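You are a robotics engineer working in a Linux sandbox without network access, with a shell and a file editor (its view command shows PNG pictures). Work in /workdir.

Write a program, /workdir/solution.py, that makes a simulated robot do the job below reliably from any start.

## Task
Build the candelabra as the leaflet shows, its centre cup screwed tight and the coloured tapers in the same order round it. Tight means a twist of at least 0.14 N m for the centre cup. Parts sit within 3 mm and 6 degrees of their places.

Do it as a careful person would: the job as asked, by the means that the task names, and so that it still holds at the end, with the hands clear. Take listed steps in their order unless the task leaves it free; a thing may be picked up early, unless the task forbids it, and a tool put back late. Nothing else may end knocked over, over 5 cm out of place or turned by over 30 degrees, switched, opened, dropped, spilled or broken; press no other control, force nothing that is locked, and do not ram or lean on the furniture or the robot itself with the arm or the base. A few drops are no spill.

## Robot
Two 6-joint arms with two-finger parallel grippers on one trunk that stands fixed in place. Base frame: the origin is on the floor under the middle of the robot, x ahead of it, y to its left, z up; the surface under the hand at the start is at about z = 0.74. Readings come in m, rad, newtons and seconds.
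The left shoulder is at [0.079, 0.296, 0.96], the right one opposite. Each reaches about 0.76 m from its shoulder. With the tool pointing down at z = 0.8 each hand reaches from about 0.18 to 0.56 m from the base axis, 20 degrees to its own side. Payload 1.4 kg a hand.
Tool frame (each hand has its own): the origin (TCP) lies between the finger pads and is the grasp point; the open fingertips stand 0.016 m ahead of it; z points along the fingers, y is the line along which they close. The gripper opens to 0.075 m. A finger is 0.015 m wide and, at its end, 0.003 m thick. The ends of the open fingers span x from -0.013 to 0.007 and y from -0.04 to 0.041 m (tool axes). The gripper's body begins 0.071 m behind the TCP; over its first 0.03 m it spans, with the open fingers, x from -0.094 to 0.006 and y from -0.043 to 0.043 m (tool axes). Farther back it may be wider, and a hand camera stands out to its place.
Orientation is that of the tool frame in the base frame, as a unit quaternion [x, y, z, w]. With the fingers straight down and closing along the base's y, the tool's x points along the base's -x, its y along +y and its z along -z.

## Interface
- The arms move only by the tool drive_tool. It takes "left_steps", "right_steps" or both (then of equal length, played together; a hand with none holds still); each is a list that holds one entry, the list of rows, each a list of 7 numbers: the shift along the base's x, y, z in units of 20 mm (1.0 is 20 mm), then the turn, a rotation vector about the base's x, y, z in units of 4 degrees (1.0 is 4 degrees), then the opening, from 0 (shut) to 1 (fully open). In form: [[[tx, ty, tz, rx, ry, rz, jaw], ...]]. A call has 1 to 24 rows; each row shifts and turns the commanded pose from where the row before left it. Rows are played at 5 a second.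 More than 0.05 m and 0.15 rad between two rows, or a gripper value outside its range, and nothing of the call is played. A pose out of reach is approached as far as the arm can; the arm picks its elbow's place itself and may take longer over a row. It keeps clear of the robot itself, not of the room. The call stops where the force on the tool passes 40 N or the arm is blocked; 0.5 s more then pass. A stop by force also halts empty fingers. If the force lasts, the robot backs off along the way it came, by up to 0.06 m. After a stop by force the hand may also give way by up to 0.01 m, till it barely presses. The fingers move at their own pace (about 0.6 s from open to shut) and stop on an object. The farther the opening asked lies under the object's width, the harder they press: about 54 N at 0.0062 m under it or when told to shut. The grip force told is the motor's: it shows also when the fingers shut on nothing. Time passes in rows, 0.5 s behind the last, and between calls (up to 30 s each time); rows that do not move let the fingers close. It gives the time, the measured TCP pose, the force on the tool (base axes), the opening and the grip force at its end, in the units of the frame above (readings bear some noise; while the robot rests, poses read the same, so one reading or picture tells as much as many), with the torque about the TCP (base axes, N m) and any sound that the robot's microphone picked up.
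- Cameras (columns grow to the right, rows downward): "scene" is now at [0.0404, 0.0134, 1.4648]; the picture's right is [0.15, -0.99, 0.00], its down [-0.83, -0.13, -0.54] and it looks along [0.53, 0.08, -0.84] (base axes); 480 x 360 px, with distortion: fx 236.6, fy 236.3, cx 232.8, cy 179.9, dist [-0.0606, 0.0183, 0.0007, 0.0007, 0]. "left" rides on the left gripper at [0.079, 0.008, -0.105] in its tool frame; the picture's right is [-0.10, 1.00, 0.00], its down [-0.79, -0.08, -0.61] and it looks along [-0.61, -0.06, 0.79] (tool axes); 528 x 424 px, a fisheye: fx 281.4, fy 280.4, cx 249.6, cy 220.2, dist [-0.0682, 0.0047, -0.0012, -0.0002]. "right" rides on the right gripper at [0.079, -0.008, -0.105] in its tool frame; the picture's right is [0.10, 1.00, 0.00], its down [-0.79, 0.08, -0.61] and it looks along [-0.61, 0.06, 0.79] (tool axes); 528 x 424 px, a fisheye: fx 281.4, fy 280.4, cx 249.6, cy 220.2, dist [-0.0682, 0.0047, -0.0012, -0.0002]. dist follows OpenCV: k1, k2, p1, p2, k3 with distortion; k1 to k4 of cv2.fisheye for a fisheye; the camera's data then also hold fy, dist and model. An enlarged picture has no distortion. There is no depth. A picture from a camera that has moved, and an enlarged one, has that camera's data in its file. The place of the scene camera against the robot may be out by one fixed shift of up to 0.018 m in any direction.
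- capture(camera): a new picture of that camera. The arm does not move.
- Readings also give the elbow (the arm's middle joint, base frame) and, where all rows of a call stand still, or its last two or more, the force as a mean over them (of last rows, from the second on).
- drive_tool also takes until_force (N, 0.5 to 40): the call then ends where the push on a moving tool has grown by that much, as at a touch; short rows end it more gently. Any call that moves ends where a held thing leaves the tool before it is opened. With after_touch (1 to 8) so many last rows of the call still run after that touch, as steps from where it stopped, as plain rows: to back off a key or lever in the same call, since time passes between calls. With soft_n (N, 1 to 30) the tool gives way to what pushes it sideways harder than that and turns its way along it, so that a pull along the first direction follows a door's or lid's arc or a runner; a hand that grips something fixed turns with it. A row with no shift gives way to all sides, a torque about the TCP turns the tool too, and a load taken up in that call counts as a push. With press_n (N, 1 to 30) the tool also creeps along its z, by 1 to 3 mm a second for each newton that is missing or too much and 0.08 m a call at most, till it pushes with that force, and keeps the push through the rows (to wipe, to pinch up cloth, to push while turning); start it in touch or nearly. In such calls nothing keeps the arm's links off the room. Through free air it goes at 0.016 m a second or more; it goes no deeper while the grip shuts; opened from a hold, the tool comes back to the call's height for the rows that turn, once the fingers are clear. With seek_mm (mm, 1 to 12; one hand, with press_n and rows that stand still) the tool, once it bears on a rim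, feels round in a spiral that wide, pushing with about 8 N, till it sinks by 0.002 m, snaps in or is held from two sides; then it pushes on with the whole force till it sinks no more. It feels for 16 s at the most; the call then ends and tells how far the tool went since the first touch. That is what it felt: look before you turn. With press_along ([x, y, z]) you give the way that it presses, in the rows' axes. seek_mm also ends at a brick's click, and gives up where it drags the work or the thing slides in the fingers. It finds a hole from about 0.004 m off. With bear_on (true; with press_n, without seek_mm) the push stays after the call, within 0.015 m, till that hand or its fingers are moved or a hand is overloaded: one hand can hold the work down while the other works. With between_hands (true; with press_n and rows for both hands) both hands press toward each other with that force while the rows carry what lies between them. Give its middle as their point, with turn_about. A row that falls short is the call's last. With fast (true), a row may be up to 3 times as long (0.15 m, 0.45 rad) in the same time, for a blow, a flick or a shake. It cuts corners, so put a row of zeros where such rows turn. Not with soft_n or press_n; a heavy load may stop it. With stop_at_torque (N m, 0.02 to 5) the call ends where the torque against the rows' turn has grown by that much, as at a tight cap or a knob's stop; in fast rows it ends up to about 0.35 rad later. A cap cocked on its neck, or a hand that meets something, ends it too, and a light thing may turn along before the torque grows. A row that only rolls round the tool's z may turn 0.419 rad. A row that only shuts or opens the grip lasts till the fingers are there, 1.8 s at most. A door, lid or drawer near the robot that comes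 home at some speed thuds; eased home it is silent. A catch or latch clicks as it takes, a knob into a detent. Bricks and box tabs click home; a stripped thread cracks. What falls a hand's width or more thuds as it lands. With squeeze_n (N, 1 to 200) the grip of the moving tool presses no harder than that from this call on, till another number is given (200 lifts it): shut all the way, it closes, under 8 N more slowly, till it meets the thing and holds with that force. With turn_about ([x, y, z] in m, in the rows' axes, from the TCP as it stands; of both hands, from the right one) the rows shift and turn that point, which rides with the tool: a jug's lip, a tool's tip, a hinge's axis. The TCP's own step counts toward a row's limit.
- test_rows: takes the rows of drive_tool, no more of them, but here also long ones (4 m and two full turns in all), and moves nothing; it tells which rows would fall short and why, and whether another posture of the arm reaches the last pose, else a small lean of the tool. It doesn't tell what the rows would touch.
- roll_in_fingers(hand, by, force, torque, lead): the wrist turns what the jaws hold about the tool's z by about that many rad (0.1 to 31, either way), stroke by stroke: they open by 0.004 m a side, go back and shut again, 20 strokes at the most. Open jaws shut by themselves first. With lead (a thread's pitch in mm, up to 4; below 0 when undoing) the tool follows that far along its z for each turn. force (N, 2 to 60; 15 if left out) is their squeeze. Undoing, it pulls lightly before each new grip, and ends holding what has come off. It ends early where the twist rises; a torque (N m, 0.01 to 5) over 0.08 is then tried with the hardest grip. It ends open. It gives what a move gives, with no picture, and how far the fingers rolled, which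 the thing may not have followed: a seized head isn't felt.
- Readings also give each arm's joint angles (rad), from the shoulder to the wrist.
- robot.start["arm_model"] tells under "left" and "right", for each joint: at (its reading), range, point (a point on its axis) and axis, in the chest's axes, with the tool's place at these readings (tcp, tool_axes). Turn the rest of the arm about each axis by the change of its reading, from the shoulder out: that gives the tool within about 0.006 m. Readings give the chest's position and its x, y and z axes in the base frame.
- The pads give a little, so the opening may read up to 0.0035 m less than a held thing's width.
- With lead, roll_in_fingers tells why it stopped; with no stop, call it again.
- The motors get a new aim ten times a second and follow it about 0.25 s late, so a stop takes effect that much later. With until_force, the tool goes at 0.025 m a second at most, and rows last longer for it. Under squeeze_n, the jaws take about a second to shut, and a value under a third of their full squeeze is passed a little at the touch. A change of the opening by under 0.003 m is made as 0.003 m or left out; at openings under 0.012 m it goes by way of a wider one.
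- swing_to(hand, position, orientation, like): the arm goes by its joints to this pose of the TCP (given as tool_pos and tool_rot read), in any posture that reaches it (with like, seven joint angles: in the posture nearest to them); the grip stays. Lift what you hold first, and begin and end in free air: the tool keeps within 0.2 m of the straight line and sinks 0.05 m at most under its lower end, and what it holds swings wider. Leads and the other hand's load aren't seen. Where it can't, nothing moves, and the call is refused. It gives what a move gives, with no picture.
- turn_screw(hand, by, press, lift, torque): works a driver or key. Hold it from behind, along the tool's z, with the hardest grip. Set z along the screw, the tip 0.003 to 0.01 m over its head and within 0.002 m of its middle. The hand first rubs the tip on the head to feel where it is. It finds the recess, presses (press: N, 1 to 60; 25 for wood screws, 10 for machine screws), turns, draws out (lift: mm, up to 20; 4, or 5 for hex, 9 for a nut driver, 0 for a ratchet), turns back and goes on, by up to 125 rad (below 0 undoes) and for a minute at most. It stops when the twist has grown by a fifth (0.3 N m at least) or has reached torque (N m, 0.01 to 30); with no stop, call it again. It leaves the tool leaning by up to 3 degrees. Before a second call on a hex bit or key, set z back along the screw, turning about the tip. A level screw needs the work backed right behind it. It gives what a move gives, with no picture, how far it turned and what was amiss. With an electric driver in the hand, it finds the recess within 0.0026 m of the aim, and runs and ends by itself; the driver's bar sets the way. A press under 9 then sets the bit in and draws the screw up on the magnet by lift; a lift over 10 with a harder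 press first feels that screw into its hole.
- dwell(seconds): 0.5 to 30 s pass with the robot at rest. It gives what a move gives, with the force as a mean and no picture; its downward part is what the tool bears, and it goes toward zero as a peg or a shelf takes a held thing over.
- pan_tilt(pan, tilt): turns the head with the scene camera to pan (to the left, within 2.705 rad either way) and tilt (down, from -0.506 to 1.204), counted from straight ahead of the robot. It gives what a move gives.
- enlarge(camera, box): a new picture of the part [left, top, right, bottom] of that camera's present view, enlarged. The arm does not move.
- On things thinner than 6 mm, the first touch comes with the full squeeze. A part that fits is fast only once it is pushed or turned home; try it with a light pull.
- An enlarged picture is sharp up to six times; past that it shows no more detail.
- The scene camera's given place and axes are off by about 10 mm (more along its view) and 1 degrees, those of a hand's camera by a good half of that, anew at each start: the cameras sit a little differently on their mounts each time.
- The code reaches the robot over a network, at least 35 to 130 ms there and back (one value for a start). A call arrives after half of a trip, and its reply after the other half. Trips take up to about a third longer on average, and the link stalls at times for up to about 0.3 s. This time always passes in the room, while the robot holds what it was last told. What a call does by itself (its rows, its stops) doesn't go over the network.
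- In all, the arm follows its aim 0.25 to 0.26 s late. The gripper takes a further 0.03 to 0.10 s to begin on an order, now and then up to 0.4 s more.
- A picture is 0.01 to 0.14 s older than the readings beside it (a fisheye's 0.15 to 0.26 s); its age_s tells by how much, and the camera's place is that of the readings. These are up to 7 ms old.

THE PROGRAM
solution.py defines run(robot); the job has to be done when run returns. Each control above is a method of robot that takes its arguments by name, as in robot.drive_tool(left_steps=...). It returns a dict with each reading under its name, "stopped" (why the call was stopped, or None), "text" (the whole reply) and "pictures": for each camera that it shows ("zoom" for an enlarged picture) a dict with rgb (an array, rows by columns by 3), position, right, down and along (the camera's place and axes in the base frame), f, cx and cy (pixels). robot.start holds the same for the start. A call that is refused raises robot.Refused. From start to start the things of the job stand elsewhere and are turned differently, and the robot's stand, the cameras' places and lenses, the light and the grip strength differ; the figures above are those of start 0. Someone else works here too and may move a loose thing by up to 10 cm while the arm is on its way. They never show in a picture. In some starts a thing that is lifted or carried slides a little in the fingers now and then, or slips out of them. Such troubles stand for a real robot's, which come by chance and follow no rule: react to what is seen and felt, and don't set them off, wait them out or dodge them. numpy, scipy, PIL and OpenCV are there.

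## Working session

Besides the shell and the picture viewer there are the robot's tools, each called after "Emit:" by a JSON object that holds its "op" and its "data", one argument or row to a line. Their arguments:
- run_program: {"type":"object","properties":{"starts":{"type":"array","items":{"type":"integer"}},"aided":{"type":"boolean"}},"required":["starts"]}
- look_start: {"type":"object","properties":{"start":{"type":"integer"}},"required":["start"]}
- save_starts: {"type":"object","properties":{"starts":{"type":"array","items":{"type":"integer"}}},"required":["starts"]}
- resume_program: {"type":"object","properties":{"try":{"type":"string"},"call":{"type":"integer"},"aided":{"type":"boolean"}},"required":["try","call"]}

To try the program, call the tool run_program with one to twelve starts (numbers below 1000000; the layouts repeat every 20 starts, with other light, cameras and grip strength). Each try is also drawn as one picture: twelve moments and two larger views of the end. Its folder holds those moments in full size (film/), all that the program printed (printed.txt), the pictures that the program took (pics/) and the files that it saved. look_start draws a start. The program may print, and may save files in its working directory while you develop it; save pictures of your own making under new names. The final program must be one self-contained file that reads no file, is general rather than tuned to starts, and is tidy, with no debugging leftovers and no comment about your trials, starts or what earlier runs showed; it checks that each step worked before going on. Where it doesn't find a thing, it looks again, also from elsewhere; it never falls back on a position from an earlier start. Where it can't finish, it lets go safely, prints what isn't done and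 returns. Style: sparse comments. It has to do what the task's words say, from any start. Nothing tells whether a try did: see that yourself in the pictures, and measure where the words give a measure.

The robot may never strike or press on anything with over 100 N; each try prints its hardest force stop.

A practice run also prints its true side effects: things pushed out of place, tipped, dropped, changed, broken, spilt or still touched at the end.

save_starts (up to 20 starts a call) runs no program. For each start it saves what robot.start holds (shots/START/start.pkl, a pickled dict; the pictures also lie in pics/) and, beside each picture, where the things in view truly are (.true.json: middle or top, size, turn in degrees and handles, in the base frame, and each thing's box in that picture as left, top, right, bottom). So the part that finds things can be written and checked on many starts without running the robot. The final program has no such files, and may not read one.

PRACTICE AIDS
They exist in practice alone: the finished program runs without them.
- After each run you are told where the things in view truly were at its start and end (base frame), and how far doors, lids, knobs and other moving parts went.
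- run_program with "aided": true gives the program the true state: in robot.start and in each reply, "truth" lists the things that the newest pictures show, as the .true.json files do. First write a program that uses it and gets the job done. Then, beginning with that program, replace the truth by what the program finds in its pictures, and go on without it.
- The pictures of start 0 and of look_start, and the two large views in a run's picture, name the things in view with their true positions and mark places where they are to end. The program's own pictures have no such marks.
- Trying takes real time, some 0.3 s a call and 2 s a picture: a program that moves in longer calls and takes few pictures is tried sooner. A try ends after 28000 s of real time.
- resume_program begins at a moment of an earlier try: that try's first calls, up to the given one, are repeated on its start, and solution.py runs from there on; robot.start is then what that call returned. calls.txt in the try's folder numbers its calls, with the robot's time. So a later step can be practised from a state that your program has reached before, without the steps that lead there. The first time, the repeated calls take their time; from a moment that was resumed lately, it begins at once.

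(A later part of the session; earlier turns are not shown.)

```bash
cd /workdir && cat src/80_plan.py src/40_parts.py
```

```text
# ---------------------------------------------------------------- choosing holds and ways

PAD = np.array([-0.5, 0, 10]) * MM
SPINS = np.array([pose(rot(a * DEG * UP)) for a in range(0, 360, 15)])


class Kind:
    """How a sort of part is held and put in; holds are hand poses in the part's frame, by lean and by spin."""

    def __init__(self, shape, axis, heights, leans, width, opening, squeeze, entry=0.0, tip=0.0, rest=0.0):
        self.shape, self.axis, self.tip, self.rest = shape, axis * MM * EX, tip * MM * UP, rest * MM
        self.width, self.opening, self.squeeze, self.entry = width * MM, opening * MM, squeeze, entry * MM
        self.round, self.skin = axis == 0, skin(shape.pieces, 9 * MM)
        self.fingers = gripper_skin(opening)
        turns = [(z, tool_axes(0, lean * DEG)) for z in heights for lean in leans]
        rows = np.array([pose(R, z * MM * UP - R @ PAD) for z, R in turns])
        self.holds = pose(None, self.axis) @ SPINS @ rows[:, None]
        self.merit = np.ones(self.holds.shape[:2]) * (0.8 + 0.2 * np.cos(np.arccos(-rows[:, 2:3, 2]) - 0.4) ** 2)

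    def fits(self, width):
        return -5 * MM < width - self.width < 2.5 * MM


CUP_GRIP = 9.2
ARM_KIND = Kind(ARM, ARM_LENGTH, [ARM_CUP_TOP - CUP_GRIP], range(-40, 101, 10), 27.5, 46, 200, TENON, -TENON)
ARM_KIND.merit *= 0.75 + 0.25 * ARM_KIND.holds[..., 0, 1] ** 2
FLANGE_KIND = Kind(ARM, ARM_LENGTH, [ARM_CUP_TOP - CUP_WALL - 1.8], range(0, 131, 10), 36.8, 54, 200)
CUP_KIND = Kind(CENTRE_CUP, 0, [CENTRE_CUP_TOP - CUP_GRIP], range(-45, 106, 15), 27.5, 48, 200, 10, rest=THREAD)
DISH_KIND = Kind(DISH, 0, [10.5], range(-30, 61, 15), 55, 73, 25, CUP_WALL)
TAPER_KIND = Kind(TAPERS["white"], 0, [55, 75], range(-30, 106, 15), 20, 42, 25, CUP_DEPTH)
FOOT_KIND = Kind(FOOT, 0, [76], range(0, 61, 15), 64.2, 75, 200)
KINDS = {"arm": ARM_KIND, "centre cup": CUP_KIND, "dish": DISH_KIND, "foot": FOOT_KIND, **dict.fromkeys(WAX, TAPER_KIND)}


class Place:
    """Where a part belongs, on the part of another place."""

    def __init__(self, name, base=None, seat=None):
        self.name, self.base, self.seat, self.part = name, base, seat, None

    @property
    def on(self):
        return self.base.part

    @property
    def T(self):
        return self.on.T @ self.seat


class Planner:
    """Rates holds by reach and by clearance, from 0 (not possible) to 1, and finds ways between them."""

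    STANDOFF, RISE, HOVER = 70 * MM, 35 * MM, 25 * MM

    def __init__(self, room):
        self.room, self.random = room, np.random.default_rng(0)

    def obstacles(self, *but):
        room = self.room
        return [b for b in room.parts + room.boards + room.fixtures + [room.trunk] if b not in but]

    def ease(self, hand, kind, stages, but):
        stages = np.stack(stages, -3)
        score = np.clip((hand.solve(stages)[1].min(-1) - 0.03) / 0.3, 0, 1) ** 0.5
        good = score > 0
        if good.any():
            things, ground = self.room.gaps(stages[good], kind.fingers, self.obstacles(*but), 16 * MM)
            gap = np.minimum(things, 4 * ground + 2 * MM).reshape(-1, stages.shape[-3]).min(1)
            score[good] *= np.clip((gap - 2.5 * MM) / (13.5 * MM), 0, 1) ** 0.7
        return score

    def to_take(self, hand, part, kind=None):
        kind = kind or KINDS[part.name]
        P = part.T @ kind.holds
        stages = [P, backed(P, self.STANDOFF / 2), backed(P, self.STANDOFF), shifted(P, self.RISE * UP)]
        return self.ease(hand, kind, stages, [part])

    def to_put(self, hand, part, T, holds, kind=None):
        kind = kind or KINDS[part.name]
        P = T @ holds
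        stages = [P, shifted(P, (kind.entry + self.HOVER) * UP), backed(P, self.STANDOFF / 2), backed(P, self.STANDOFF * 0.8)]
        return self.ease(hand, kind, stages, [part])

    def in_view(self, hand, kind):
        """How well the camera of a hand sees the leading end of what it holds, for each hold."""
        ends = kind.tip + np.array([(0, 0, 0), (0, 0, -6), (0, 0, 20), (-20, 0, 0), (0, 15, 0), (0, -15, 0)]) * MM * (not kind.round)
        points = (np.linalg.inv(kind.holds) @ np.c_[ends, np.ones(len(ends))].T)[..., :3, :].swapaxes(-1, -2)
        pixels = hand.view.to_pixels(apply(inv(hand.view.mount), points))
        rays = (points - hand.view.mount[:3, 3]).reshape(-1, 3)
        hidden = gripper_shape(round(kind.width / MM)).depth(hand.view.mount[:3, 3], unit(rays)) < np.linalg.norm(rays, axis=1)
        clear = ~hidden.reshape(pixels.shape[:-1]) * (0.5 * hand.view.holds(pixels, 25) + 0.5 * hand.view.holds(pixels, 60))
        return clear[..., 0] * clear.mean(-1) ** 2

    def moves(self, hand, parts, places):
        """For each part and place: the best score and its hold."""
        kind = KINDS[parts[0].name]
        merit = kind.merit * self.in_view(hand, kind)
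        takes = [self.to_take(hand, part) for part in parts]
        puts = [self.to_put(hand, parts[0], place.T, kind.holds) * merit for place in places]
        scores, holds = np.zeros((len(parts), len(places))), {}
        for (i, take), (j, put) in itertools.product(enumerate(takes), enumerate(puts)):
            if places[j].name == parts[i].name:
                both = take * (put.max(1, keepdims=True) if kind.round else put)
                best = np.unravel_index(both.argmax(), both.shape)
                scores[i, j], holds[i, j] = both[best], kind.holds[best]
        return scores, holds

    def free_poses(self, hand, part):
        """Random poses in which a part could rest near a hand, on level ground and clear of other things."""
        turns = attitudes(part.shape)
        for _ in range(1500):
            R = rot(self.random.uniform(0, 2 * math.pi) * UP) @ turns[self.random.integers(len(turns))]
            spot = hand.chain.base + self.random.uniform(0.24, 0.5) * heading(self.random.uniform(-1, 1))
            T = pose(R, spot - R @ part.shape.middle)
            points = apply(T, part.shape.hull)
            ground = np.r_[self.room.ground(points, 8 * MM), self.room.ground(points, -8 * MM)]
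            T = shifted(T, (ground.max() - points[:, 2].min()) * UP)
            if np.ptp(ground) < MM and self.room.inside(spot) > part.shape.radius + 0.02:
                if self.room.gaps(T, [KINDS[part.name].skin], self.obstacles(part))[0][0] > 15 * MM:
                    yield T

    def new_rest(self, hand, part, kind, holds, merits, places):
        """Where to lay a part down so that it can be taken better: the score, the hold and the pose."""
        options = [(0, None, None)]
        for T in self.free_poses(hand, part):
            scores = merits * self.to_put(hand, part, T, holds, kind)
            if scores.max() > 0.1:
                options.append((scores.max(), holds[scores.argmax()], T))
            if len(options) > 40:
                break
        if len(options) == 1 or not places:
            return max(options, key=lambda option: option[0])
        laid = [Body(part.name, part.shape, T) for _, _, T in options[1:]]
        before, part.T = part.T, shifted(part.T, UP)
        onward = self.moves(hand, laid, places)[0].max(1)
        part.T = before
        return max(((score * (after + 0.01), hold, T) for (score, hold, T), after in zip(options[1:], onward)), key=lambda o: o[0])

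    def stroke(self, hand, cup):
        """The longest clockwise turn that a hand can give the cup: its angle and its first hold."""
        P = cup.T @ CUP_KIND.holds[3:6]
        good = self.ease(hand, CUP_KIND, [P, backed(P, 22 * MM)], [cup]) > 0.3
        runs = np.cumprod([np.roll(good, i, 1) for i in range(len(SPINS) - 4)], 0).sum(0)
        best = np.unravel_index((runs * np.array([[1], [0.9], [0.8]])).argmax(), runs.shape)
        return (runs[best] - 1) * 2 * math.pi / len(SPINS), CUP_KIND.holds[3:6][best]

    def clearance(self, hand, postures):
        poses = hand.place(postures)
        groups = gripper_skin(round(max(hand.width / MM, 75 * hand.jaw)))
        if hand.held:
            groups = groups + [apply(hand.held.seat, KINDS[hand.held.name].skin)]
        return np.minimum(*self.room.gaps(poses, groups, self.obstacles(hand.held), 35 * MM)), poses[:, :3, 3]

    def detour(self, hand, ends):
        """A random posture somewhere above the way between two postures."""
        T = hand.place(ends[0] + np.clip(self.random.uniform(-0.6, 1.6), 0, 1) * (ends[1] - ends[0]))
        up, pull = self.random.uniform((0, -0.03), (0.2, 0.14))
        q = hand.solve(shifted(T, up * UP + pull * unit((hand.chain.base - T[:3, 3]) * (1, 1, 0))))[0]
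        q += self.random.integers(2) * up * self.random.normal(0, (0.3, 0.6, 0.6, 2, 1.5, 1))
        q = np.clip(q, hand.chain.low + 0.1, hand.chain.high - 0.1)
        return q if hand.chain.solve(hand.chain.place(q))[1] > 0.05 else self.detour(hand, ends)

    def route(self, hand, goal):
        """Postures that lead a hand to a pose, keeping well clear of things except near both ends."""
        last, room = hand.solve(goal)
        if room < -0.02:
            raise Failed(f"the {hand.side} hand can't reach there")
        ends = np.array([hand.q, last])
        end_gaps, end_points = self.clearance(hand, ends)

        def free_share(a, b):
            count = int(abs(b - a).max() / 0.025) + 1
            for first in range(0, count, 12):
                steps = np.arange(first, min(first + 12, count))
                gaps, points = self.clearance(hand, a + (b - a) * (steps[:, None] + 1) / count)
                away = np.linalg.norm(points[:, None] - end_points, axis=2)
                blocked = gaps < np.minimum((end_gaps - 2 * MM + 0.25 * care * away).min(1), (12 + 20 * care) * MM)
                if blocked.any():
                    return steps[blocked][0] / count
            return 1

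        def grow(tree, q):
            path = min(tree, key=lambda path: norm((path[-1] - q) * (1, 1, 1, 0.7, 0.7, 0.3)))
            share = free_share(path[-1], q)
            if share:
                tree.append(path + [q if share == 1 else path[-1] + 0.7 * share * (q - path[-1])])
            return share == 1

        trees = [[ends[0]]], [[ends[1]]]
        for i, care in enumerate(np.linspace(1, 0.3, 300) ** 2):
            if i:
                grow(trees[i % 2], self.detour(hand, ends))
            if grow(trees[1 - i % 2], trees[i % 2][-1][-1]):
                path = trees[0][-1] + trees[1][-1][-2::-1]
                path = np.vstack([np.linspace(a, b, 2, endpoint=False) for a, b in zip(path, path[1:])] + [last])
                kept = [0]
                while kept[-1] < len(path) - 1:
                    beyond = range(len(path) - 1, kept[-1] + 1, -1)
                    kept.append(next((k for k in beyond if free_share(path[kept[-1]], path[k]) == 1), kept[-1] + 1))
                return path[kept[1:]]
        raise Failed(f"no way was found for the {hand.side} hand")
# ---------------------------------------------------------------- the parts (sizes in mm)

WAX = {"white": (195, 198, 180), "blue": (40, 60, 133), "pink": (185, 105, 128),
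       "orange": (189, 85, 17), "yellow": (196, 139, 8), "teal": (26, 111, 106)}
HUB_TOP, SOCKET_OUT, SOCKET_HALF, STUD_TOP = 87.6, 20.0, 5.0, 108.1
TENON, BLOCK_TOP, ARM_LENGTH = 20.0, 9.7, 88.5
ARM_CUP_TOP, CENTRE_CUP_TOP, CUP_WALL, CUP_DEPTH = 45.1, 60.0, 19.4, 18.0
CUP_SEAT, THREAD, PITCH = 100.6, 5.0, 1.25
DISH_HEIGHT, DISH_RADIUS, TAPER_RADIUS = 12.2, 27.6, 10.25


def with_cup(shape, lower, top, x=0.0):
    """Adds a flanged candle cup on top of the lower profile."""
    flange, count = top - CUP_WALL, len(lower)
    profile = [(17.9, flange - 3.7), (18.4, flange - 3.3), (18.4, flange), (13.8, flange), (13.7, top - 0.8),
               (12.9, top), (11.3, top), (10.8, top - 0.5), (10.8, top - CUP_DEPTH), (0, top - CUP_DEPTH)]
    shape.turned(lower + profile, x * MM, plain=[count + i for i in (3, 6, 7, 8)])
    shape.circle(10.8 * MM, (top - 0.4) * MM, HOLE, x * MM)
    return shape.rod((x, 0, flange), (x, 0, top), 14).rod((x, 0, flange - 6), (x, 0, flange), 18.4)


def arm_shape():
    shape = Shape(brass_tint)
    levels = ((4.65, 0), (4.65, 2.5 - TENON), (3.65, -TENON))
    shape.block(np.array([(a * w, b * w, z) for a in (-1, 1) for b in (-1, 1) for w, z in levels]) * MM)
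    shape.box((-4.3, -4.68, 0), (16, 4.68, BLOCK_TOP))
    bends = [(14, 5.45), (22, 4.3), (30, 3.3), (39, 0.9), (49, -2.4), (59, -5.3), (68, -5.8), (76, -3.4),
             (82.7, 1.2), (86.7, 8), (89, 18)]
    tube = np.array([(x, 0, z) for x, z in bends])
    shape.bent(tube * MM, 3.53 * MM)
    for a, b in ((0, 2), (2, 6), (6, 8), (8, 10)):
        shape.rod(tube[a], tube[b], 4.3)
    shape.slab((-4.7, -4.7, 0), (16, 4.7, BLOCK_TOP)).slab((-4.7, -4.7, -TENON), (4.7, 4.7, 0))
    return with_cup(shape, [(0, 17), (5, 17)], ARM_CUP_TOP, ARM_LENGTH).done()


def centre_cup_shape():
    shape = Shape(brass_tint).rod((0, 0, 0), (0, 0, 11), 26).rod((0, 0, 11), (0, 0, 35), 8.5)
    return with_cup(shape.circle(26 * MM, 8.25 * MM, CREASE), [(0, 0), (26, 0), (26, 8.2), (8.3, 14), (8.3, 32)], CENTRE_CUP_TOP).done()


def foot_shape():
    shape = Shape(brass_tint)
    shape.turned([(26, 24.4), (25, 24.9), (10, 34.4), (10, 40), (14, 50), (14, 63.7), (32.1, 63.7),
                  (32.1, HUB_TOP), (9, HUB_TOP), (9, 98.1), (3.4, 98.1), (3.4, STUD_TOP - 0.7), (2.7, STUD_TOP),
                  (0, STUD_TOP)], creases=(7, 9), plain=(1, 2, 3, 4, 5, 8, 10))
    square = np.array([(1, 1, 0), (-1, 1, 0), (-1, -1, 0), (1, -1, 0)]) * SOCKET_HALF * MM
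    for k in range(5):
        shape.path(apply(socket_pose(k), square), HOLE, True)
    shape.circle(72 * MM, 24.5 * MM, FAINT)
    for low, high, radius in ((0, 25, 75), (25, 64, 20), (64, HUB_TOP, 32.3), (HUB_TOP, 98, 9), (98, STUD_TOP, 3.5)):
        shape.rod((0, 0, low), (0, 0, high), radius)
    return shape.done()


def socket_pose(k):
    return pose(rot(k * 72 * DEG * UP)) @ pose(None, np.array([SOCKET_OUT, 0, HUB_TOP]) * MM)


def dish_shape():
    """Its wall mirrors what is near, so only the hole and the rim give edges."""
    shape = Shape(black_tint)
    shape.turned([(14.4, 0), (26.3, 0), (DISH_RADIUS, DISH_HEIGHT), (25, DISH_HEIGHT), (24.3, 1.4), (14.4, 1.4), (14.4, 0)],
                 plain=(1, 2, 3, 4, 6))
    shape.circle(DISH_RADIUS * MM, DISH_HEIGHT * MM, CREASE).circle(25 * MM, DISH_HEIGHT * MM, HOLE)
    return shape.rod((0, 0, 0), (0, 0, DISH_HEIGHT), DISH_RADIUS).done()


def taper_shape(colour):
    shape = Shape(wax_tint(colour))
    shape.turned([(0, 0), (9.3, 0), (TAPER_RADIUS, 1.5), (10.2, 68), (9.05, 99.5), (3.2, 107.6), (0, 107.6)])
    return shape.rod((0, 0, 0), (0, 0, 104), TAPER_RADIUS).rod((0, 0, 104), (0, 0, 118), 3).done()


def board_shape(half, low, high):
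    """A board with a block on it that holds parts."""
    shape = Shape(wood_tint, 3 * MM).box((-half[0], -half[1], 0), (*half, 8)).box(low, high, CREASE)
    shape.half = np.array(half) * MM
    return shape.slab(low, high).done()


# Sections of a finger: z, the two x, the inner face, the outer face at each x.
FINGER = np.array([(16, 4.6, -5.6, 0.2, 2.9, 0.8), (4, 6.8, -14.5, -0.2, 3.3, 3.4), (-10, 6.2, -26.5, 0.2, 6.8, 5.5),
                   (-25, 6.6, -37.9, 0.7, 10.8, 11), (-42, 6.4, -51.1, 1.2, 19, 19.5),
                   (-58, 7, -88, 3.4, 22.5, 24), (-71, 5.5, -92.3, 3.4, 23.4, 23)])


def finger_sections(width, side):
    return np.array([[(x, side * (width / 2 + y), z) for x, y in ((x0, inner), (x0, out0), (x1, out1), (x1, inner))]
                     for z, x0, x1, inner, out0, out1 in FINGER]) * MM


@functools.lru_cache(None)
def gripper_shape(width):
    shape = Shape(black_tint, 2 * MM)
    for side in (-1, 1):
        sections = finger_sections(width, side)
        shape.path(sections[0], OUTLINE, True)
        for a, b in zip(sections, sections[1:]):
            shape.block(np.vstack([a, b]), None)
            for k in range(4):
                shape.path([a[k], b[k]], OUTLINE)
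    shape.box((-94, -43, -101), (6, 43, -63), None)
    shape.turned([(0, -101), (32, -101), (32, -290), (0, -290)], -44 * MM, plain=range(4))
    return shape.slab((-94, -62, -101), (6, 62, 16)).slab((-130, -45, -290), (92, 45, -90)).done()


@functools.lru_cache(None)
def gripper_skin(width):
    """Groups of points that stand for the gripper when it keeps clear of things."""
    groups = []
    for side in (-1, 1):
        sections = finger_sections(width, side)
        pieces = [np.vstack(pair) for pair in zip(sections, sections[1:])]
        groups += [np.vstack([sections[0], skin(pieces[:3], 7 * MM)]), skin(pieces[3:], 15 * MM)]
    boxes = [((-94, -45, -101), (6, 45, -71)), ((-125, -40, -290), (-10, 40, -200)), ((-80, -34, -200), (-10, 34, -101)),
             ((-12, -16, -125), (66, 16, -105)), ((62, -25, -125), (97, 25, -88))]
    corners = [np.array(list(itertools.product(*zip(low, high)))) * MM for low, high in boxes]
    return groups + [skin([c], size * MM) for c, size in zip(corners, (18, 35, 25, 18, 16))]


ARM, CENTRE_CUP, FOOT, DISH = arm_shape(), centre_cup_shape(), foot_shape(), dish_shape()
TAPERS = {name: taper_shape(colour) for name, colour in WAX.items()}
RACK = board_shape((132.4, 108.2), (-124.5, -35.5, 8), (124.5, -5.7, 29.7))
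TRAY = board_shape((142.5, 123.8), (34.4, -94.4, 8), (134.2, 94.4, 23.3))
```

```bash
cd /workdir && cat src/70_survey.py; cat dev/ex_log.py
```

```text
# ---------------------------------------------------------------- finding things with the scene camera

FLAT = spread(np.array([2, 2, 0.3]), np.array([0.2, 0.2, 1.5]))
STANDING = spread(np.array([2, 2, 1]), np.array([1.5, 1.5, 2]))
LYING = spread(3, 5)


def blobs(mask, least):
    """The pixels of each patch of a mask, largest first."""
    count, labels, stats, _ = cv2.connectedComponentsWithStats(mask.astype(np.uint8))
    order = [i for i in 1 + np.argsort(-stats[1:, 4]) if stats[i, 4] >= least]
    return [np.argwhere(labels == i)[:, ::-1] for i in order]


def opened(mask, size):
    return cv2.morphologyEx(mask.astype(np.uint8), cv2.MORPH_OPEN, np.ones((size, size), np.uint8)) > 0


def closed(mask, size):
    return cv2.morphologyEx(mask.astype(np.uint8), cv2.MORPH_CLOSE, np.ones((size, size), np.uint8)) > 0


def grown(mask, size):
    return cv2.dilate(mask.astype(np.uint8), np.ones((size, size), np.uint8)) > 0


def filled(mask, pixels):
    """A mask of the convex hull of some pixels."""
    return cv2.fillConvexPoly(np.zeros(mask.shape[:2], np.uint8), cv2.convexHull(pixels.astype(np.int32)), 1) > 0


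def silhouette(picture, body, step=1):
    """The top left pixel of a box round a body, and where in the box the body shows."""
    corners = picture.project(body.point(body.shape.hull))
    low, high = np.floor(corners.min(0) / step).astype(int), np.ceil(corners.max(0) / step).astype(int)
    grid = np.dstack(np.meshgrid(np.arange(low[0], high[0] + 1), np.arange(low[1], high[1] + 1))) * step
    depth = body.shape.depth(apply(inv(body.T), picture.T[:3, 3]), picture.rays(grid.reshape(-1, 2)) @ body.T[:3, :3])
    return low, np.isfinite(depth).reshape(grid.shape[:2])


def covered(picture, bodies):
    mask = np.zeros((picture.height, picture.width), bool)
    for body in bodies:
        low, shown = silhouette(picture, body)
        pixels = np.argwhere(shown)[:, ::-1] + low
        mask[tuple(pixels[picture.holds(pixels)].T[::-1])] = True
    return mask


def attitudes(shape):
    """Ways in which a loose part may stand or lie."""
    if shape is ARM:
        return [rot(a * DEG * EX) @ rot(-9 * DEG * math.cos(a * DEG) * EY) for a in range(0, 360, 30)]
    return [np.eye(3)] + [rot((98 if shape is CENTRE_CUP else 90) * DEG * EY)] * (shape is not DISH)


def resting_turns(shape):
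    return [rot(a * DEG * UP) @ R for R in attitudes(shape) for a in range(0, 360, 360 if R[2, 2] == 1 else 15)]


def read_order(picture):
    """The colours in the leaflet's view from above, clockwise, or None."""
    rgb = picture.smooth()
    light = rgb.sum(-1)
    paper = opened(light > 0.7 * np.percentile(light, 90), 3)
    drawn = np.ones(light.shape, np.uint8)
    for patch in blobs(paper, 350):
        drawn[tuple(patch.T[::-1])] = 0
    depth = cv2.GaussianBlur(cv2.distanceTransform(drawn, cv2.DIST_L2, 5), (0, 0), 1.5)
    discs = peaks_of(depth, 400, 15)[:, ::-1]
    discs = discs[picture.holds(discs, 8) & (depth[tuple(discs.T[::-1])] > 5)]
    radii = depth[tuple(discs.T[::-1])]
    names = [name for name in WAX if name != "white"]
    for middle, radius in zip(discs, radii):
        away = np.linalg.norm(discs - middle, axis=1) / (radius + 1e-6)
        cups = discs[(abs(away - 1.55) < 0.35) & (abs(radii - 0.35 * radius) < 0.12 * radius)]
        if len(cups) != 5 or norm(cups.mean(0) - middle) > 0.3 * radius:
            continue
        cups = sorted(cups, key=lambda cup: bearing(cup - middle))
        colours = np.array([cv2.getRectSubPix(rgb, (int(0.22 * radius) + 1,) * 2, cup.astype(float)).mean((0, 1)) for cup in cups])
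        hues, wanted = (unit(c - c.mean(1, keepdims=True)) for c in (colours, np.array([WAX[name] for name in names])))
        likeness = hues @ wanted.T
        best = linear_sum_assignment(-likeness)[1]
        if likeness[range(5), best].min() > 0.6:
            return [names[i] for i in best]
    return None


class Survey:
    """Finds things in one picture of the whole work place."""

    def __init__(self, room, picture):
        self.room, self.picture, self.rgb = room, picture, picture.smooth()
        cloth = blobs(opened(greenish(self.rgb), 15), 20000)
        if not cloth:
            raise Failed("the table is not in sight")
        self.outline = cv2.convexHull(cloth[0].astype(np.int32))[:, 0]
        self.table = filled(self.rgb, self.outline)
        self.found, self.taken = [], np.zeros_like(self.table)

    def add(self, body):
        self.found.append(body)
        self.taken |= covered(self.picture, [body])

    def mask(self, shape):
        """Where the picture has a shape's colour."""
        tint = shape.tint(self.rgb)
        if shape.tint is brass_tint:
            off_boards = ~grown(covered(self.picture, self.room.boards), 5)
            return (tint > np.where(off_boards, 0.25, 0.62)) & self.table
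        if shape is DISH:
            return (tint > 0.75) & (self.rgb.sum(-1) < 330) & self.table
        if shape is TAPERS["white"]:
            return (tint > 0.9) & (self.rgb.min(-1) > 115) & self.table
        return (tint > 0.7) & self.table

    def leaflet(self):
        """Finds the leaflet by its lower edge, and leaves it out of all later searches."""
        paper = (self.rgb.min(-1) > 125) & (self.rgb[..., 1] < 1.1 * self.rgb[..., 0]) & (brass_tint(self.rgb) < 0.05)
        cards = blobs(closed(opened(paper & self.table, 5), 9), 2500)
        if not cards:
            raise Failed("the leaflet is not in sight")
        corners = cv2.approxPolyDP(cv2.convexHull(cards[0].astype(np.int32)), 3, True)[:, 0]
        sides = [(a, b) for a, b in zip(corners, np.roll(corners, -1, 0)) if b[0] < a[0]]
        right, left = self.picture.on_level(np.array(max(sides, key=lambda side: side[0][0] - side[1][0])), TABLE)
        size = (0, -5, 0), (130, norm(left - right) / MM + 5, 330)
        card = Body("leaflet", Shape().box(*size).slab(*size).done(),
                    pose(rot((bearing(left - right) - 90 * DEG) * UP), right))
        self.table &= ~(grown(filled(self.rgb, cards[0]), 3) & (brass_tint(self.rgb) < 0.7))
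        self.table[:int(self.picture.project(card.point([0, 0.15, 0.035]))[1]) - 25] = False
        return card

    def clutter(self):
        """Other things on the table, as boxes to keep clear of."""
        other = self.table & ~greenish(self.rgb) & ~grown(self.taken | covered(self.picture, self.room.boards), 21)
        boxes = []
        for patch in blobs(closed(opened(other, 7), 25), 2500):
            points = self.picture.on_level(patch[::5], TABLE + 10 * MM)[:, :2]
            centre, (a, b), angle = cv2.minAreaRect((points / MM).astype(np.float32))
            size = (-a / 2, -b / 2, 0), (a / 2, b / 2, 40)
            boxes.append(Body("clutter", Shape().box(*size).slab(*size).done(),
                              pose(rot(angle * DEG * UP), np.r_[np.array(centre) * MM, TABLE])))
        return boxes

    def boards(self):
        """Finds both boards, and by them the height and lean of the camera."""
        brass = brass_tint(self.rgb)
        wood = closed((wood_tint(self.rgb) > 0.3) & (brass > 0.08) & (brass < 0.62) & self.table, 5)
        tried = {RACK: [], TRAY: []}
        for patch in blobs(opened(closed(opened(wood, 5), 31), 31), 9000)[:2]:
            points = self.picture.on_level(patch[::7], BOARD)[:, :2]
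            centre, _, angle = cv2.minAreaRect(points.astype(np.float32))
            for shape, quarter in itertools.product(tried, range(4)):
                board = Body("board", shape, pose(rot((angle + 90 * quarter) * DEG * UP), (*centre, TABLE)), FLAT)
                fit = Fit([self.picture], [board], [Tie(board, spread(np.array([15, 15, 15]), np.array([1, 1, 4])))])
                fit.seek(self.picture, [board], 24, 1).refine((3, 1.5), 200)
                tried[shape].append(board)
        if not tried[RACK]:
            raise Failed("the boards are not in sight")
        boards = [max(found, key=lambda b: b.match) for found in tried.values()]
        head, level = self.room.head, spread(np.array([30, 30, 0.1]), np.array([0.02, 0.02, 4]))
        ties = [Tie(b, level, T=levelled(b.T, TABLE)) for b in boards]
        Fit([self.picture], boards, ties + [Tie(head, spread(np.array([6, 6, 14]), 1))]).refine((3, 3, 2, 1.2, 1))
        if min(b.match for b in boards) < 0.35:
            raise Failed("the boards are not in sight")
        for board in boards:
            board.seat = levelled(board.T, TABLE)
        self.room.boards = boards
        self.room.edge = self.picture.on_level(self.outline, TABLE)[:, :2].astype(np.float32)

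    def share(self, body, mask):
        """How much of a body's free outline has its colour."""
        shown = covered(self.picture, [body]) & ~self.taken
        return (shown & mask).sum() / (shown.sum() + 30)

    def fit(self, body, doubt):
        return Fit([self.picture], [body], [Tie(body, doubt)], self.found + self.room.boards)

    def racked_arms(self):
        rack, mask = self.room.boards[0], self.mask(ARM)
        for k in range(-2, 3):
            seat = pose(rot(90 * DEG * UP) @ rot(3 * DEG * EY), (52 * MM * k, -20.6 * MM, 29.9 * MM))
            arm = Body("arm", ARM, rack.T @ seat, spread(1, 2), rack, seat)
            self.fit(arm, spread(np.array([1, 1, 0.5]), 1.5)).refine((3, 2, 1))
            if arm.match > 0.45 and self.share(arm, mask) > 0.6:
                self.add(arm)

    def stood_tapers(self):
        tray = self.room.boards[1]
        for x, y in itertools.product((54.3, 114.3), (-68, 0, 68)):
            seat = pose(None, np.array([x, y, 8]) * MM)
            tapers = [Body(name, TAPERS[name], tray.T @ seat, spread(1, 2), tray, seat) for name in WAX if not self.named(name)]
            shares = [self.share(taper, self.mask(taper.shape)) for taper in tapers]
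            if tapers and max(shares) > 0.45:
                taper = tapers[int(np.argmax(shares))]
                self.fit(taper, spread(np.array([0.7, 0.7, 0.3]), 1.5)).refine((3, 2, 1))
                if taper.match > 0.35:
                    self.add(taper)

    def named(self, name):
        return [body for body in self.found if body.name == name]

    def lay(self, body):
        """Slides a body along the line of sight till it rests on the ground."""
        if body.shape is DISH:
            body.T = turned_about(body.T, body.middle(), self.room.lean_at(body.p) @ body.T[:3, :3].T)
        ray = unit(body.middle() - self.picture.T[:3, 3])
        points = body.point(body.shape.hull)
        body.T = shifted(body.T, ray * (points[:, 2] - self.room.ground(points, -3 * MM)).min() / -ray[2])

    def guesses(self, name, shape, turns, patch, worth):
        """Bodies whose outlines cover most of the colour near a patch, and their twins with the same outline."""
        centre = self.picture.on_level(patch.mean(0), BOARD + 10 * MM)
        low, high = patch.min(0) // 2, patch.max(0) // 2
        guesses = []
        for R in turns:
            body = Body(name, shape, pose(R, centre - R @ shape.middle))
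            self.lay(body)
            corner, shown = silhouette(self.picture, body, 2)
            size = np.array(shown.shape[::-1])
            start, end = np.minimum(low, high - size) - 6, np.maximum(high, low + size) + 6
            window = worth[start[1] + 100:end[1] + 100, start[0] + 100:end[0] + 100]
            _, score, _, at = cv2.minMaxLoc(cv2.matchTemplate(window, shown.astype(np.float32), cv2.TM_CCORR))
            pixel = self.picture.project(body.middle()) + 2 * (start + at - corner)
            body.T = shifted(body.T, self.picture.on_level(pixel, body.middle()[2]) - body.middle())
            guesses.append((score, body))
        guesses.sort(key=lambda guess: -guess[0])
        best = [body for score, body in guesses[:5] if score > 0.75 * guesses[0][0] and score > 40]
        ray = unit(centre - self.picture.T[:3, 3])
        twins = [(np.eye(3) - 2 * np.outer(ray, ray)) @ b.T[:3, :3] @ np.diag([1, -1, 1]) @ b.T[:3, :3].T for b in best]
        return best + [Body(name, shape, turned_about(b.T, b.middle(), R)) for b, R in zip(best, twins) if shape is not DISH]

    def hunt(self, wanted):
        """Finds loose parts of one colour; wanted maps each name to its shape and number."""
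        mask, passed = self.mask(next(iter(wanted.values()))[0]), np.zeros_like(self.table)
        while True:
            missing = [(name, shape) for name, (shape, count) in wanted.items() if len(self.named(name)) < count]
            left = mask & ~grown(self.taken, 5) & ~passed
            patches = blobs(closed(opened(left, 3), 7), 220)
            if not missing or not patches:
                return
            worth = np.pad(np.where(self.taken, 0, np.where(left, 1, -0.6))[::2, ::2].astype(np.float32), 100)
            results = [(0.0, None)]
            for name, shape in missing:
                for body in self.guesses(name, shape, resting_turns(shape), patches[0], worth):
                    for widths in ((4, 2.5, 1.5, 1), (4, 2.5, 1.5, 1), (1.5, 1)):
                        self.lay(body)
                        doubt = FLAT * 2 if shape is DISH else spread(1, 3) * widths[0]
                        fit = self.fit(body, doubt).refine(widths, 220 if widths[0] > 2 else 2000)
                    share = self.share(body, mask)
                    if body.match > 0.4 and share > 0.55:
                        results.append(((body.match - 0.35) * fit.sought[body] * share, body))
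            body = max(results, key=lambda result: result[0])[1]
            if body:
                body.doubt = STANDING if tilt_of(body.T) < 2 * DEG else LYING
                self.add(body)
            else:
                passed[tuple(patches[0].T[::-1])] = True

    def candelabra(self, foot, members):
        """Finds the foot with what was built on it, and keeps the members that are still there."""
        mask = closed((brass_tint(self.rgb) > 0.3) & self.table & ~covered(self.picture, self.room.boards), 11)
        hubs = [self.picture.on_level(patch.mean(0), TABLE + 0.07) - 0.07 * UP for patch in blobs(opened(mask, 15), 1200)[:4]]
        yaws = range(0, 360, 18) if members else range(0, 72, 24)
        starts = [foot.T] * bool(members) + [pose(rot(yaw * DEG * UP) @ foot.T[:3, :3], hub) for yaw in yaws for hub in hubs]
        seats = [inv(body.on.T) @ body.T for body in members]
        results = []
        for start in starts:
            foot.T = levelled(start, TABLE)
            for body, seat in zip(members, seats):
                body.T = body.on.T @ seat
            ties = [Tie(foot, FLAT * (8, 8, 1, 1, 1, 8))] + [Tie(body, spread(0.2, 0.4), body.on) for body in members]
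            fit = Fit([self.picture], [foot] + members, ties, self.room.boards)
            fit.seek(self.picture, fit.shown, 24, 1).refine((3, 1.5, 1), 200)
            results.append((fit.match, fit.poses()))
            if members and fit.match > 0.58:
                break
        match, poses = max(results, key=lambda result: result[0], default=(0, None))
        if match < 0.45:
            raise Failed("the foot is not in sight")
        fit.restore(poses)
        foot.seat, foot.doubt = levelled(foot.T, TABLE), FLAT
        self.add(foot)
        for body in members:
            hidden = covered(self.picture, [b for b in [foot] + members if b.shape.tint is not body.shape.tint])
            shown = covered(self.picture, [body]) & ~hidden
            if body.on in self.found and (self.mask(body.shape) & shown).sum() > 0.25 * (shown.sum() - 150):
                self.add(body)
import pickle, time, traceback, os
_LOG=open('log.txt','w'); _N=[0]; _POSES=[]; _CALLS=[]; _SENDS=[]; _T0=time.time()
def say(*a): _LOG.write(' '.join(str(x) for x in a)+chr(10)); _LOG.flush()
def _f(v,n=1): return '['+' '.join('%.*f'%(n,x) for x in np.ravel(v))+']'
_call=Link.call
def _logged_call(self,name,**k):
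    _N[0]+=1
    r=_call(self,name,**k); _CALLS.append((name,k,{**r,'pictures':{c:{a:b for a,b in d.items() if a!='rgb'} for c,d in r.get('pictures',{}).items()}}))
    if name not in ('enlarge',):
        side='right' if 'right_steps' in k or k.get('hand')=='right' else 'left'
        say('   #%d %s t=%.1f %s n=%s F=%s w=%.1f %s'%(_N[0],name,r.get('t',0),side[0],len(k.get(side+'_steps',[[]])[0]),_f(r.get(side+'_contact_force',[])),1e3*r.get(side+'_gripper_width',0),r.get('stopped') or ''), [l for l in r['text'].split(chr(10)) if 'sound' in l or 'reach' in l] if 'sound' in r['text'] or 'out of reach' in r['text'] else '')
    return r
Link.call=_logged_call
def _draw(fit,name):
    ims=[]
    for pic in fit.pictures:
        im=np.ascontiguousarray(pic.rgb[...,::-1]).copy()
        for e in fit.edges:
            if e.picture is pic:
                for p,w in zip(e.view()[0],e.linear(1.0)[1]):
                    cv2.circle(im,(int(p[0]*16),int(p[1]*16)),10,(255,0,255) if w>.5 else (255,60,0),-1,cv2.LINE_AA,4)
        cv2.putText(im,name,(4,16),0,.5,(0,0,255),1); ims.append(im)
    H=max(i.shape[0] for i in ims); cv2.imwrite('o%s.jpg'%name.split()[0],np.hstack([np.pad(i,((0,H-i.shape[0]),(0,0),(0,0))) for i in ims]),[1,88])
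_look=Worker.look; _grade=Fit.grade; _LAST=[None]
def _g(self): _grade(self); _LAST[0]=self
Fit.grade=_g
_restore=Fit.restore
def _logged_look(self,target,*a,**k):
    h=self.hand; T0=h.T.copy(); rel0=inv(h.T)@target.T; seat0=h.held.seat.copy() if h.held else None; t=time.process_time()
    state=[(b.name,b.T.copy(),b.doubt,None if not b.on else (self.room.boards+self.room.parts+[h.body]).index(b.on) if b.on in self.room.boards+self.room.parts+[h.body] else -2,None if b.seat is None else b.seat.copy()) for b in self.room.boards+self.room.parts]
    rec=dict(state=state,side=h.side,q=h.q.copy(),error=h.error.copy(),doubt=h.doubt.copy(),mount=h.view.mount,width=h.width,target=(self.room.boards+self.room.parts).index(target),args=(a,k),call=_N[0]+1,lag=h.lag.copy(),T0=T0,held=h.held and h.held.name)
    ok=False
    try:
        r=_look(self,target,*a,**k); ok=True; return r
    finally:
        fit=_LAST[0]; d=between(rel0,inv(h.T)@target.T); rec.update(ok=ok,T=h.T.copy()); _POSES.append(rec)
        rec['cam']=_CALLS[rec['call']-1][2]['pictures'].get('zoom',{}); rec['gain']=h.link.gains[h.side]; rec['gain2']=h.link.gains['scene']; rec['above']=_POSES2.get(_N[0])
        s='LOOK #%d %s %s moved %s %s'%(rec['call'],'ok' if ok else 'LOST',target.name,_f(d[:3]/MM),_f(d[3:]/DEG))
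        if h.held: d=between(seat0,h.held.seat); s+=' held %s %s'%(_f(d[:3]/MM),_f(d[3:]/DEG))
        say(s,' '.join('%s%.2f/%d'%(b.name[:2],b.match,fit.sought[b]) for b in fit.shown[:5]),'%.1fs'%(time.process_time()-t))
        if not ok or len(_POSES)%3==0: _draw(fit,'%04d %s'%(rec['call'],target.name))
Worker.look=_logged_look
def _wrap(cls,name,show=None):
    f=getattr(cls,name)
    def g(self,*a,**k):
        if not show: say('>>',name,*[getattr(x,'name','') for x in a],'call',_N[0])
        r=f(self,*a,**k)
        if show: say('  ',name,show(self,r,*a))
        return r
    setattr(cls,name,g)
for _n in ('take','mount','slide_foot','screw','lay_down'): _wrap(Worker,_n)
_wrap(Worker,'mount',lambda s,r,p:'RESULT %s %s %s'%(p.name,'ok' if p.part else 'CROOKED',_f(between(p.part.on.T@p.part.seat,p.part.T)/np.repeat([MM,DEG],3)) if p.part else ''))
_wrap(Worker,'twist',lambda s,r,foot,a,*k:'%.0f z %.2f yaw %.1f tq %.2f'%(a/DEG,(s.hand.held.p[2]-foot.p[2])/MM,bearing(foot.T[:3,0])/DEG,s.hand.reading('torque')[2]))
_wrap(Job,'next_move',lambda s,r,*a:'none' if not r else '%s %s at %s tilt %.0f lean %.0f -> %s'%(r[0].hand.side,r[1].name,_f(r[1].p,3),tilt_of(r[1].T)/DEG,180-tilt_of(r[2])/DEG,_f(r[3].T[:3,3],3)))
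_mosaic=Room.mosaic; _MOS=[]
def _m(self,*a):
    p=_mosaic(self,*a); _MOS.append(p); cv2.imwrite('m%04d.png'%_N[0],p.rgb[...,::-1]); _SURVEYS.append(dict(call=_N[0],f=p.f,centre=p.centre,mount=p.mount,head=self.head.T.copy(),parts=[(b.name,b.T.copy(),b.on and b.on.name) for b in self.parts])); return p
Room.mosaic=_m; _SURVEYS=[]
_survey=Job.survey
def _s(self):
    t=time.process_time(); _survey(self); pic=_MOS[-1]; fit=Fit([pic],self.room.parts,[],self.room.boards); fit.trace()
    for e in fit.edges: e.search(3)
    _draw(fit,'%04d survey'%_N[0]); _SURVEYS[-1]['found']=[(b.name,b.T.copy(),b.on and b.on.name) for b in self.room.parts]
    say('SURVEY call %d found %d members %d foot %s %.0f  %.0fs'%(_N[0],len(self.room.parts),len(self.members()),_f(self.foot.p,3),bearing(self.foot.T[:3,0])/DEG,time.process_time()-t),[p.name for p in self.tapers])
Job.survey=_s
_print=print
def print(*a):
    say('PRINT',*a,'call',_N[0])
    if not str(a[0]).startswith('Trouble'): _print(*[str(x)[:70] for x in a])
def _off(self,r,place,spin,*a):
    part=self.hand.held; g=place.T@spin; tip=KINDS[part.name].tip
    return 'to %.1f: %s %s'%(np.ravel(a[0])[-1]/MM,_f((apply(inv(g),part.point(tip))-tip)/MM),_f(log_rot(g[:3,:3].T@part.T[:3,:3])/DEG))+(' R' if len(a)>2 and a[2] else ' C' if len(a)>2 else '')
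_wrap(Worker,'lower',_off); _wrap(Worker,'wiggle',_off)
_above=Worker.from_above
def _ab(self,fit,pic,wanted):
    h=self.hand; rel=lambda:apply(inv(wanted[0].T),wanted[-1].point(KINDS[wanted[-1].name].tip)); p0=rel(); r=_above(self,fit,pic,wanted)
    _POSES2[_N[0]]=dict(head=self.room.head.T.copy(),mount=pic.mount,f=pic.f,centre=pic.centre)
    say('   above',r is not fit,_f((rel()-p0)/MM),' '.join('%s%.2f/%d'%(e.body.name[:2],e.linear(1.0)[1].mean(),len(e.local)) for e in r.edges if e.picture is pic and e.body in wanted)); return r
Worker.from_above=_ab; _POSES2={}
_wrap(Planner,'route',lambda s,r,*a:'%d nodes'%len(r))
_send=Hand.send
def _logged_send(self,aims,*a,**k):
    rec=dict(side=self.side,q0=self.q.copy(),lag0=self.lag.copy(),aims=np.array(aims),call=_N[0]+1,held=self.held and self.held.name); _SENDS.append(rec)
    try: return _send(self,aims,*a,**k)
    finally: rec.update(q1=self.q.copy())
Hand.send=_logged_send
_run=run
def run(robot):
    try: _run(robot)
    except Exception: say(traceback.format_exc()); _print(traceback.format_exc()[-200:])
    pickle.dump(dict(surveys=_SURVEYS,looks=_POSES,calls=_CALLS,sends=_SENDS,start={k:v for k,v in robot.start.items() if k!='truth'}),open('looks.pkl','wb')); say('real',time.time()-_T0)
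```

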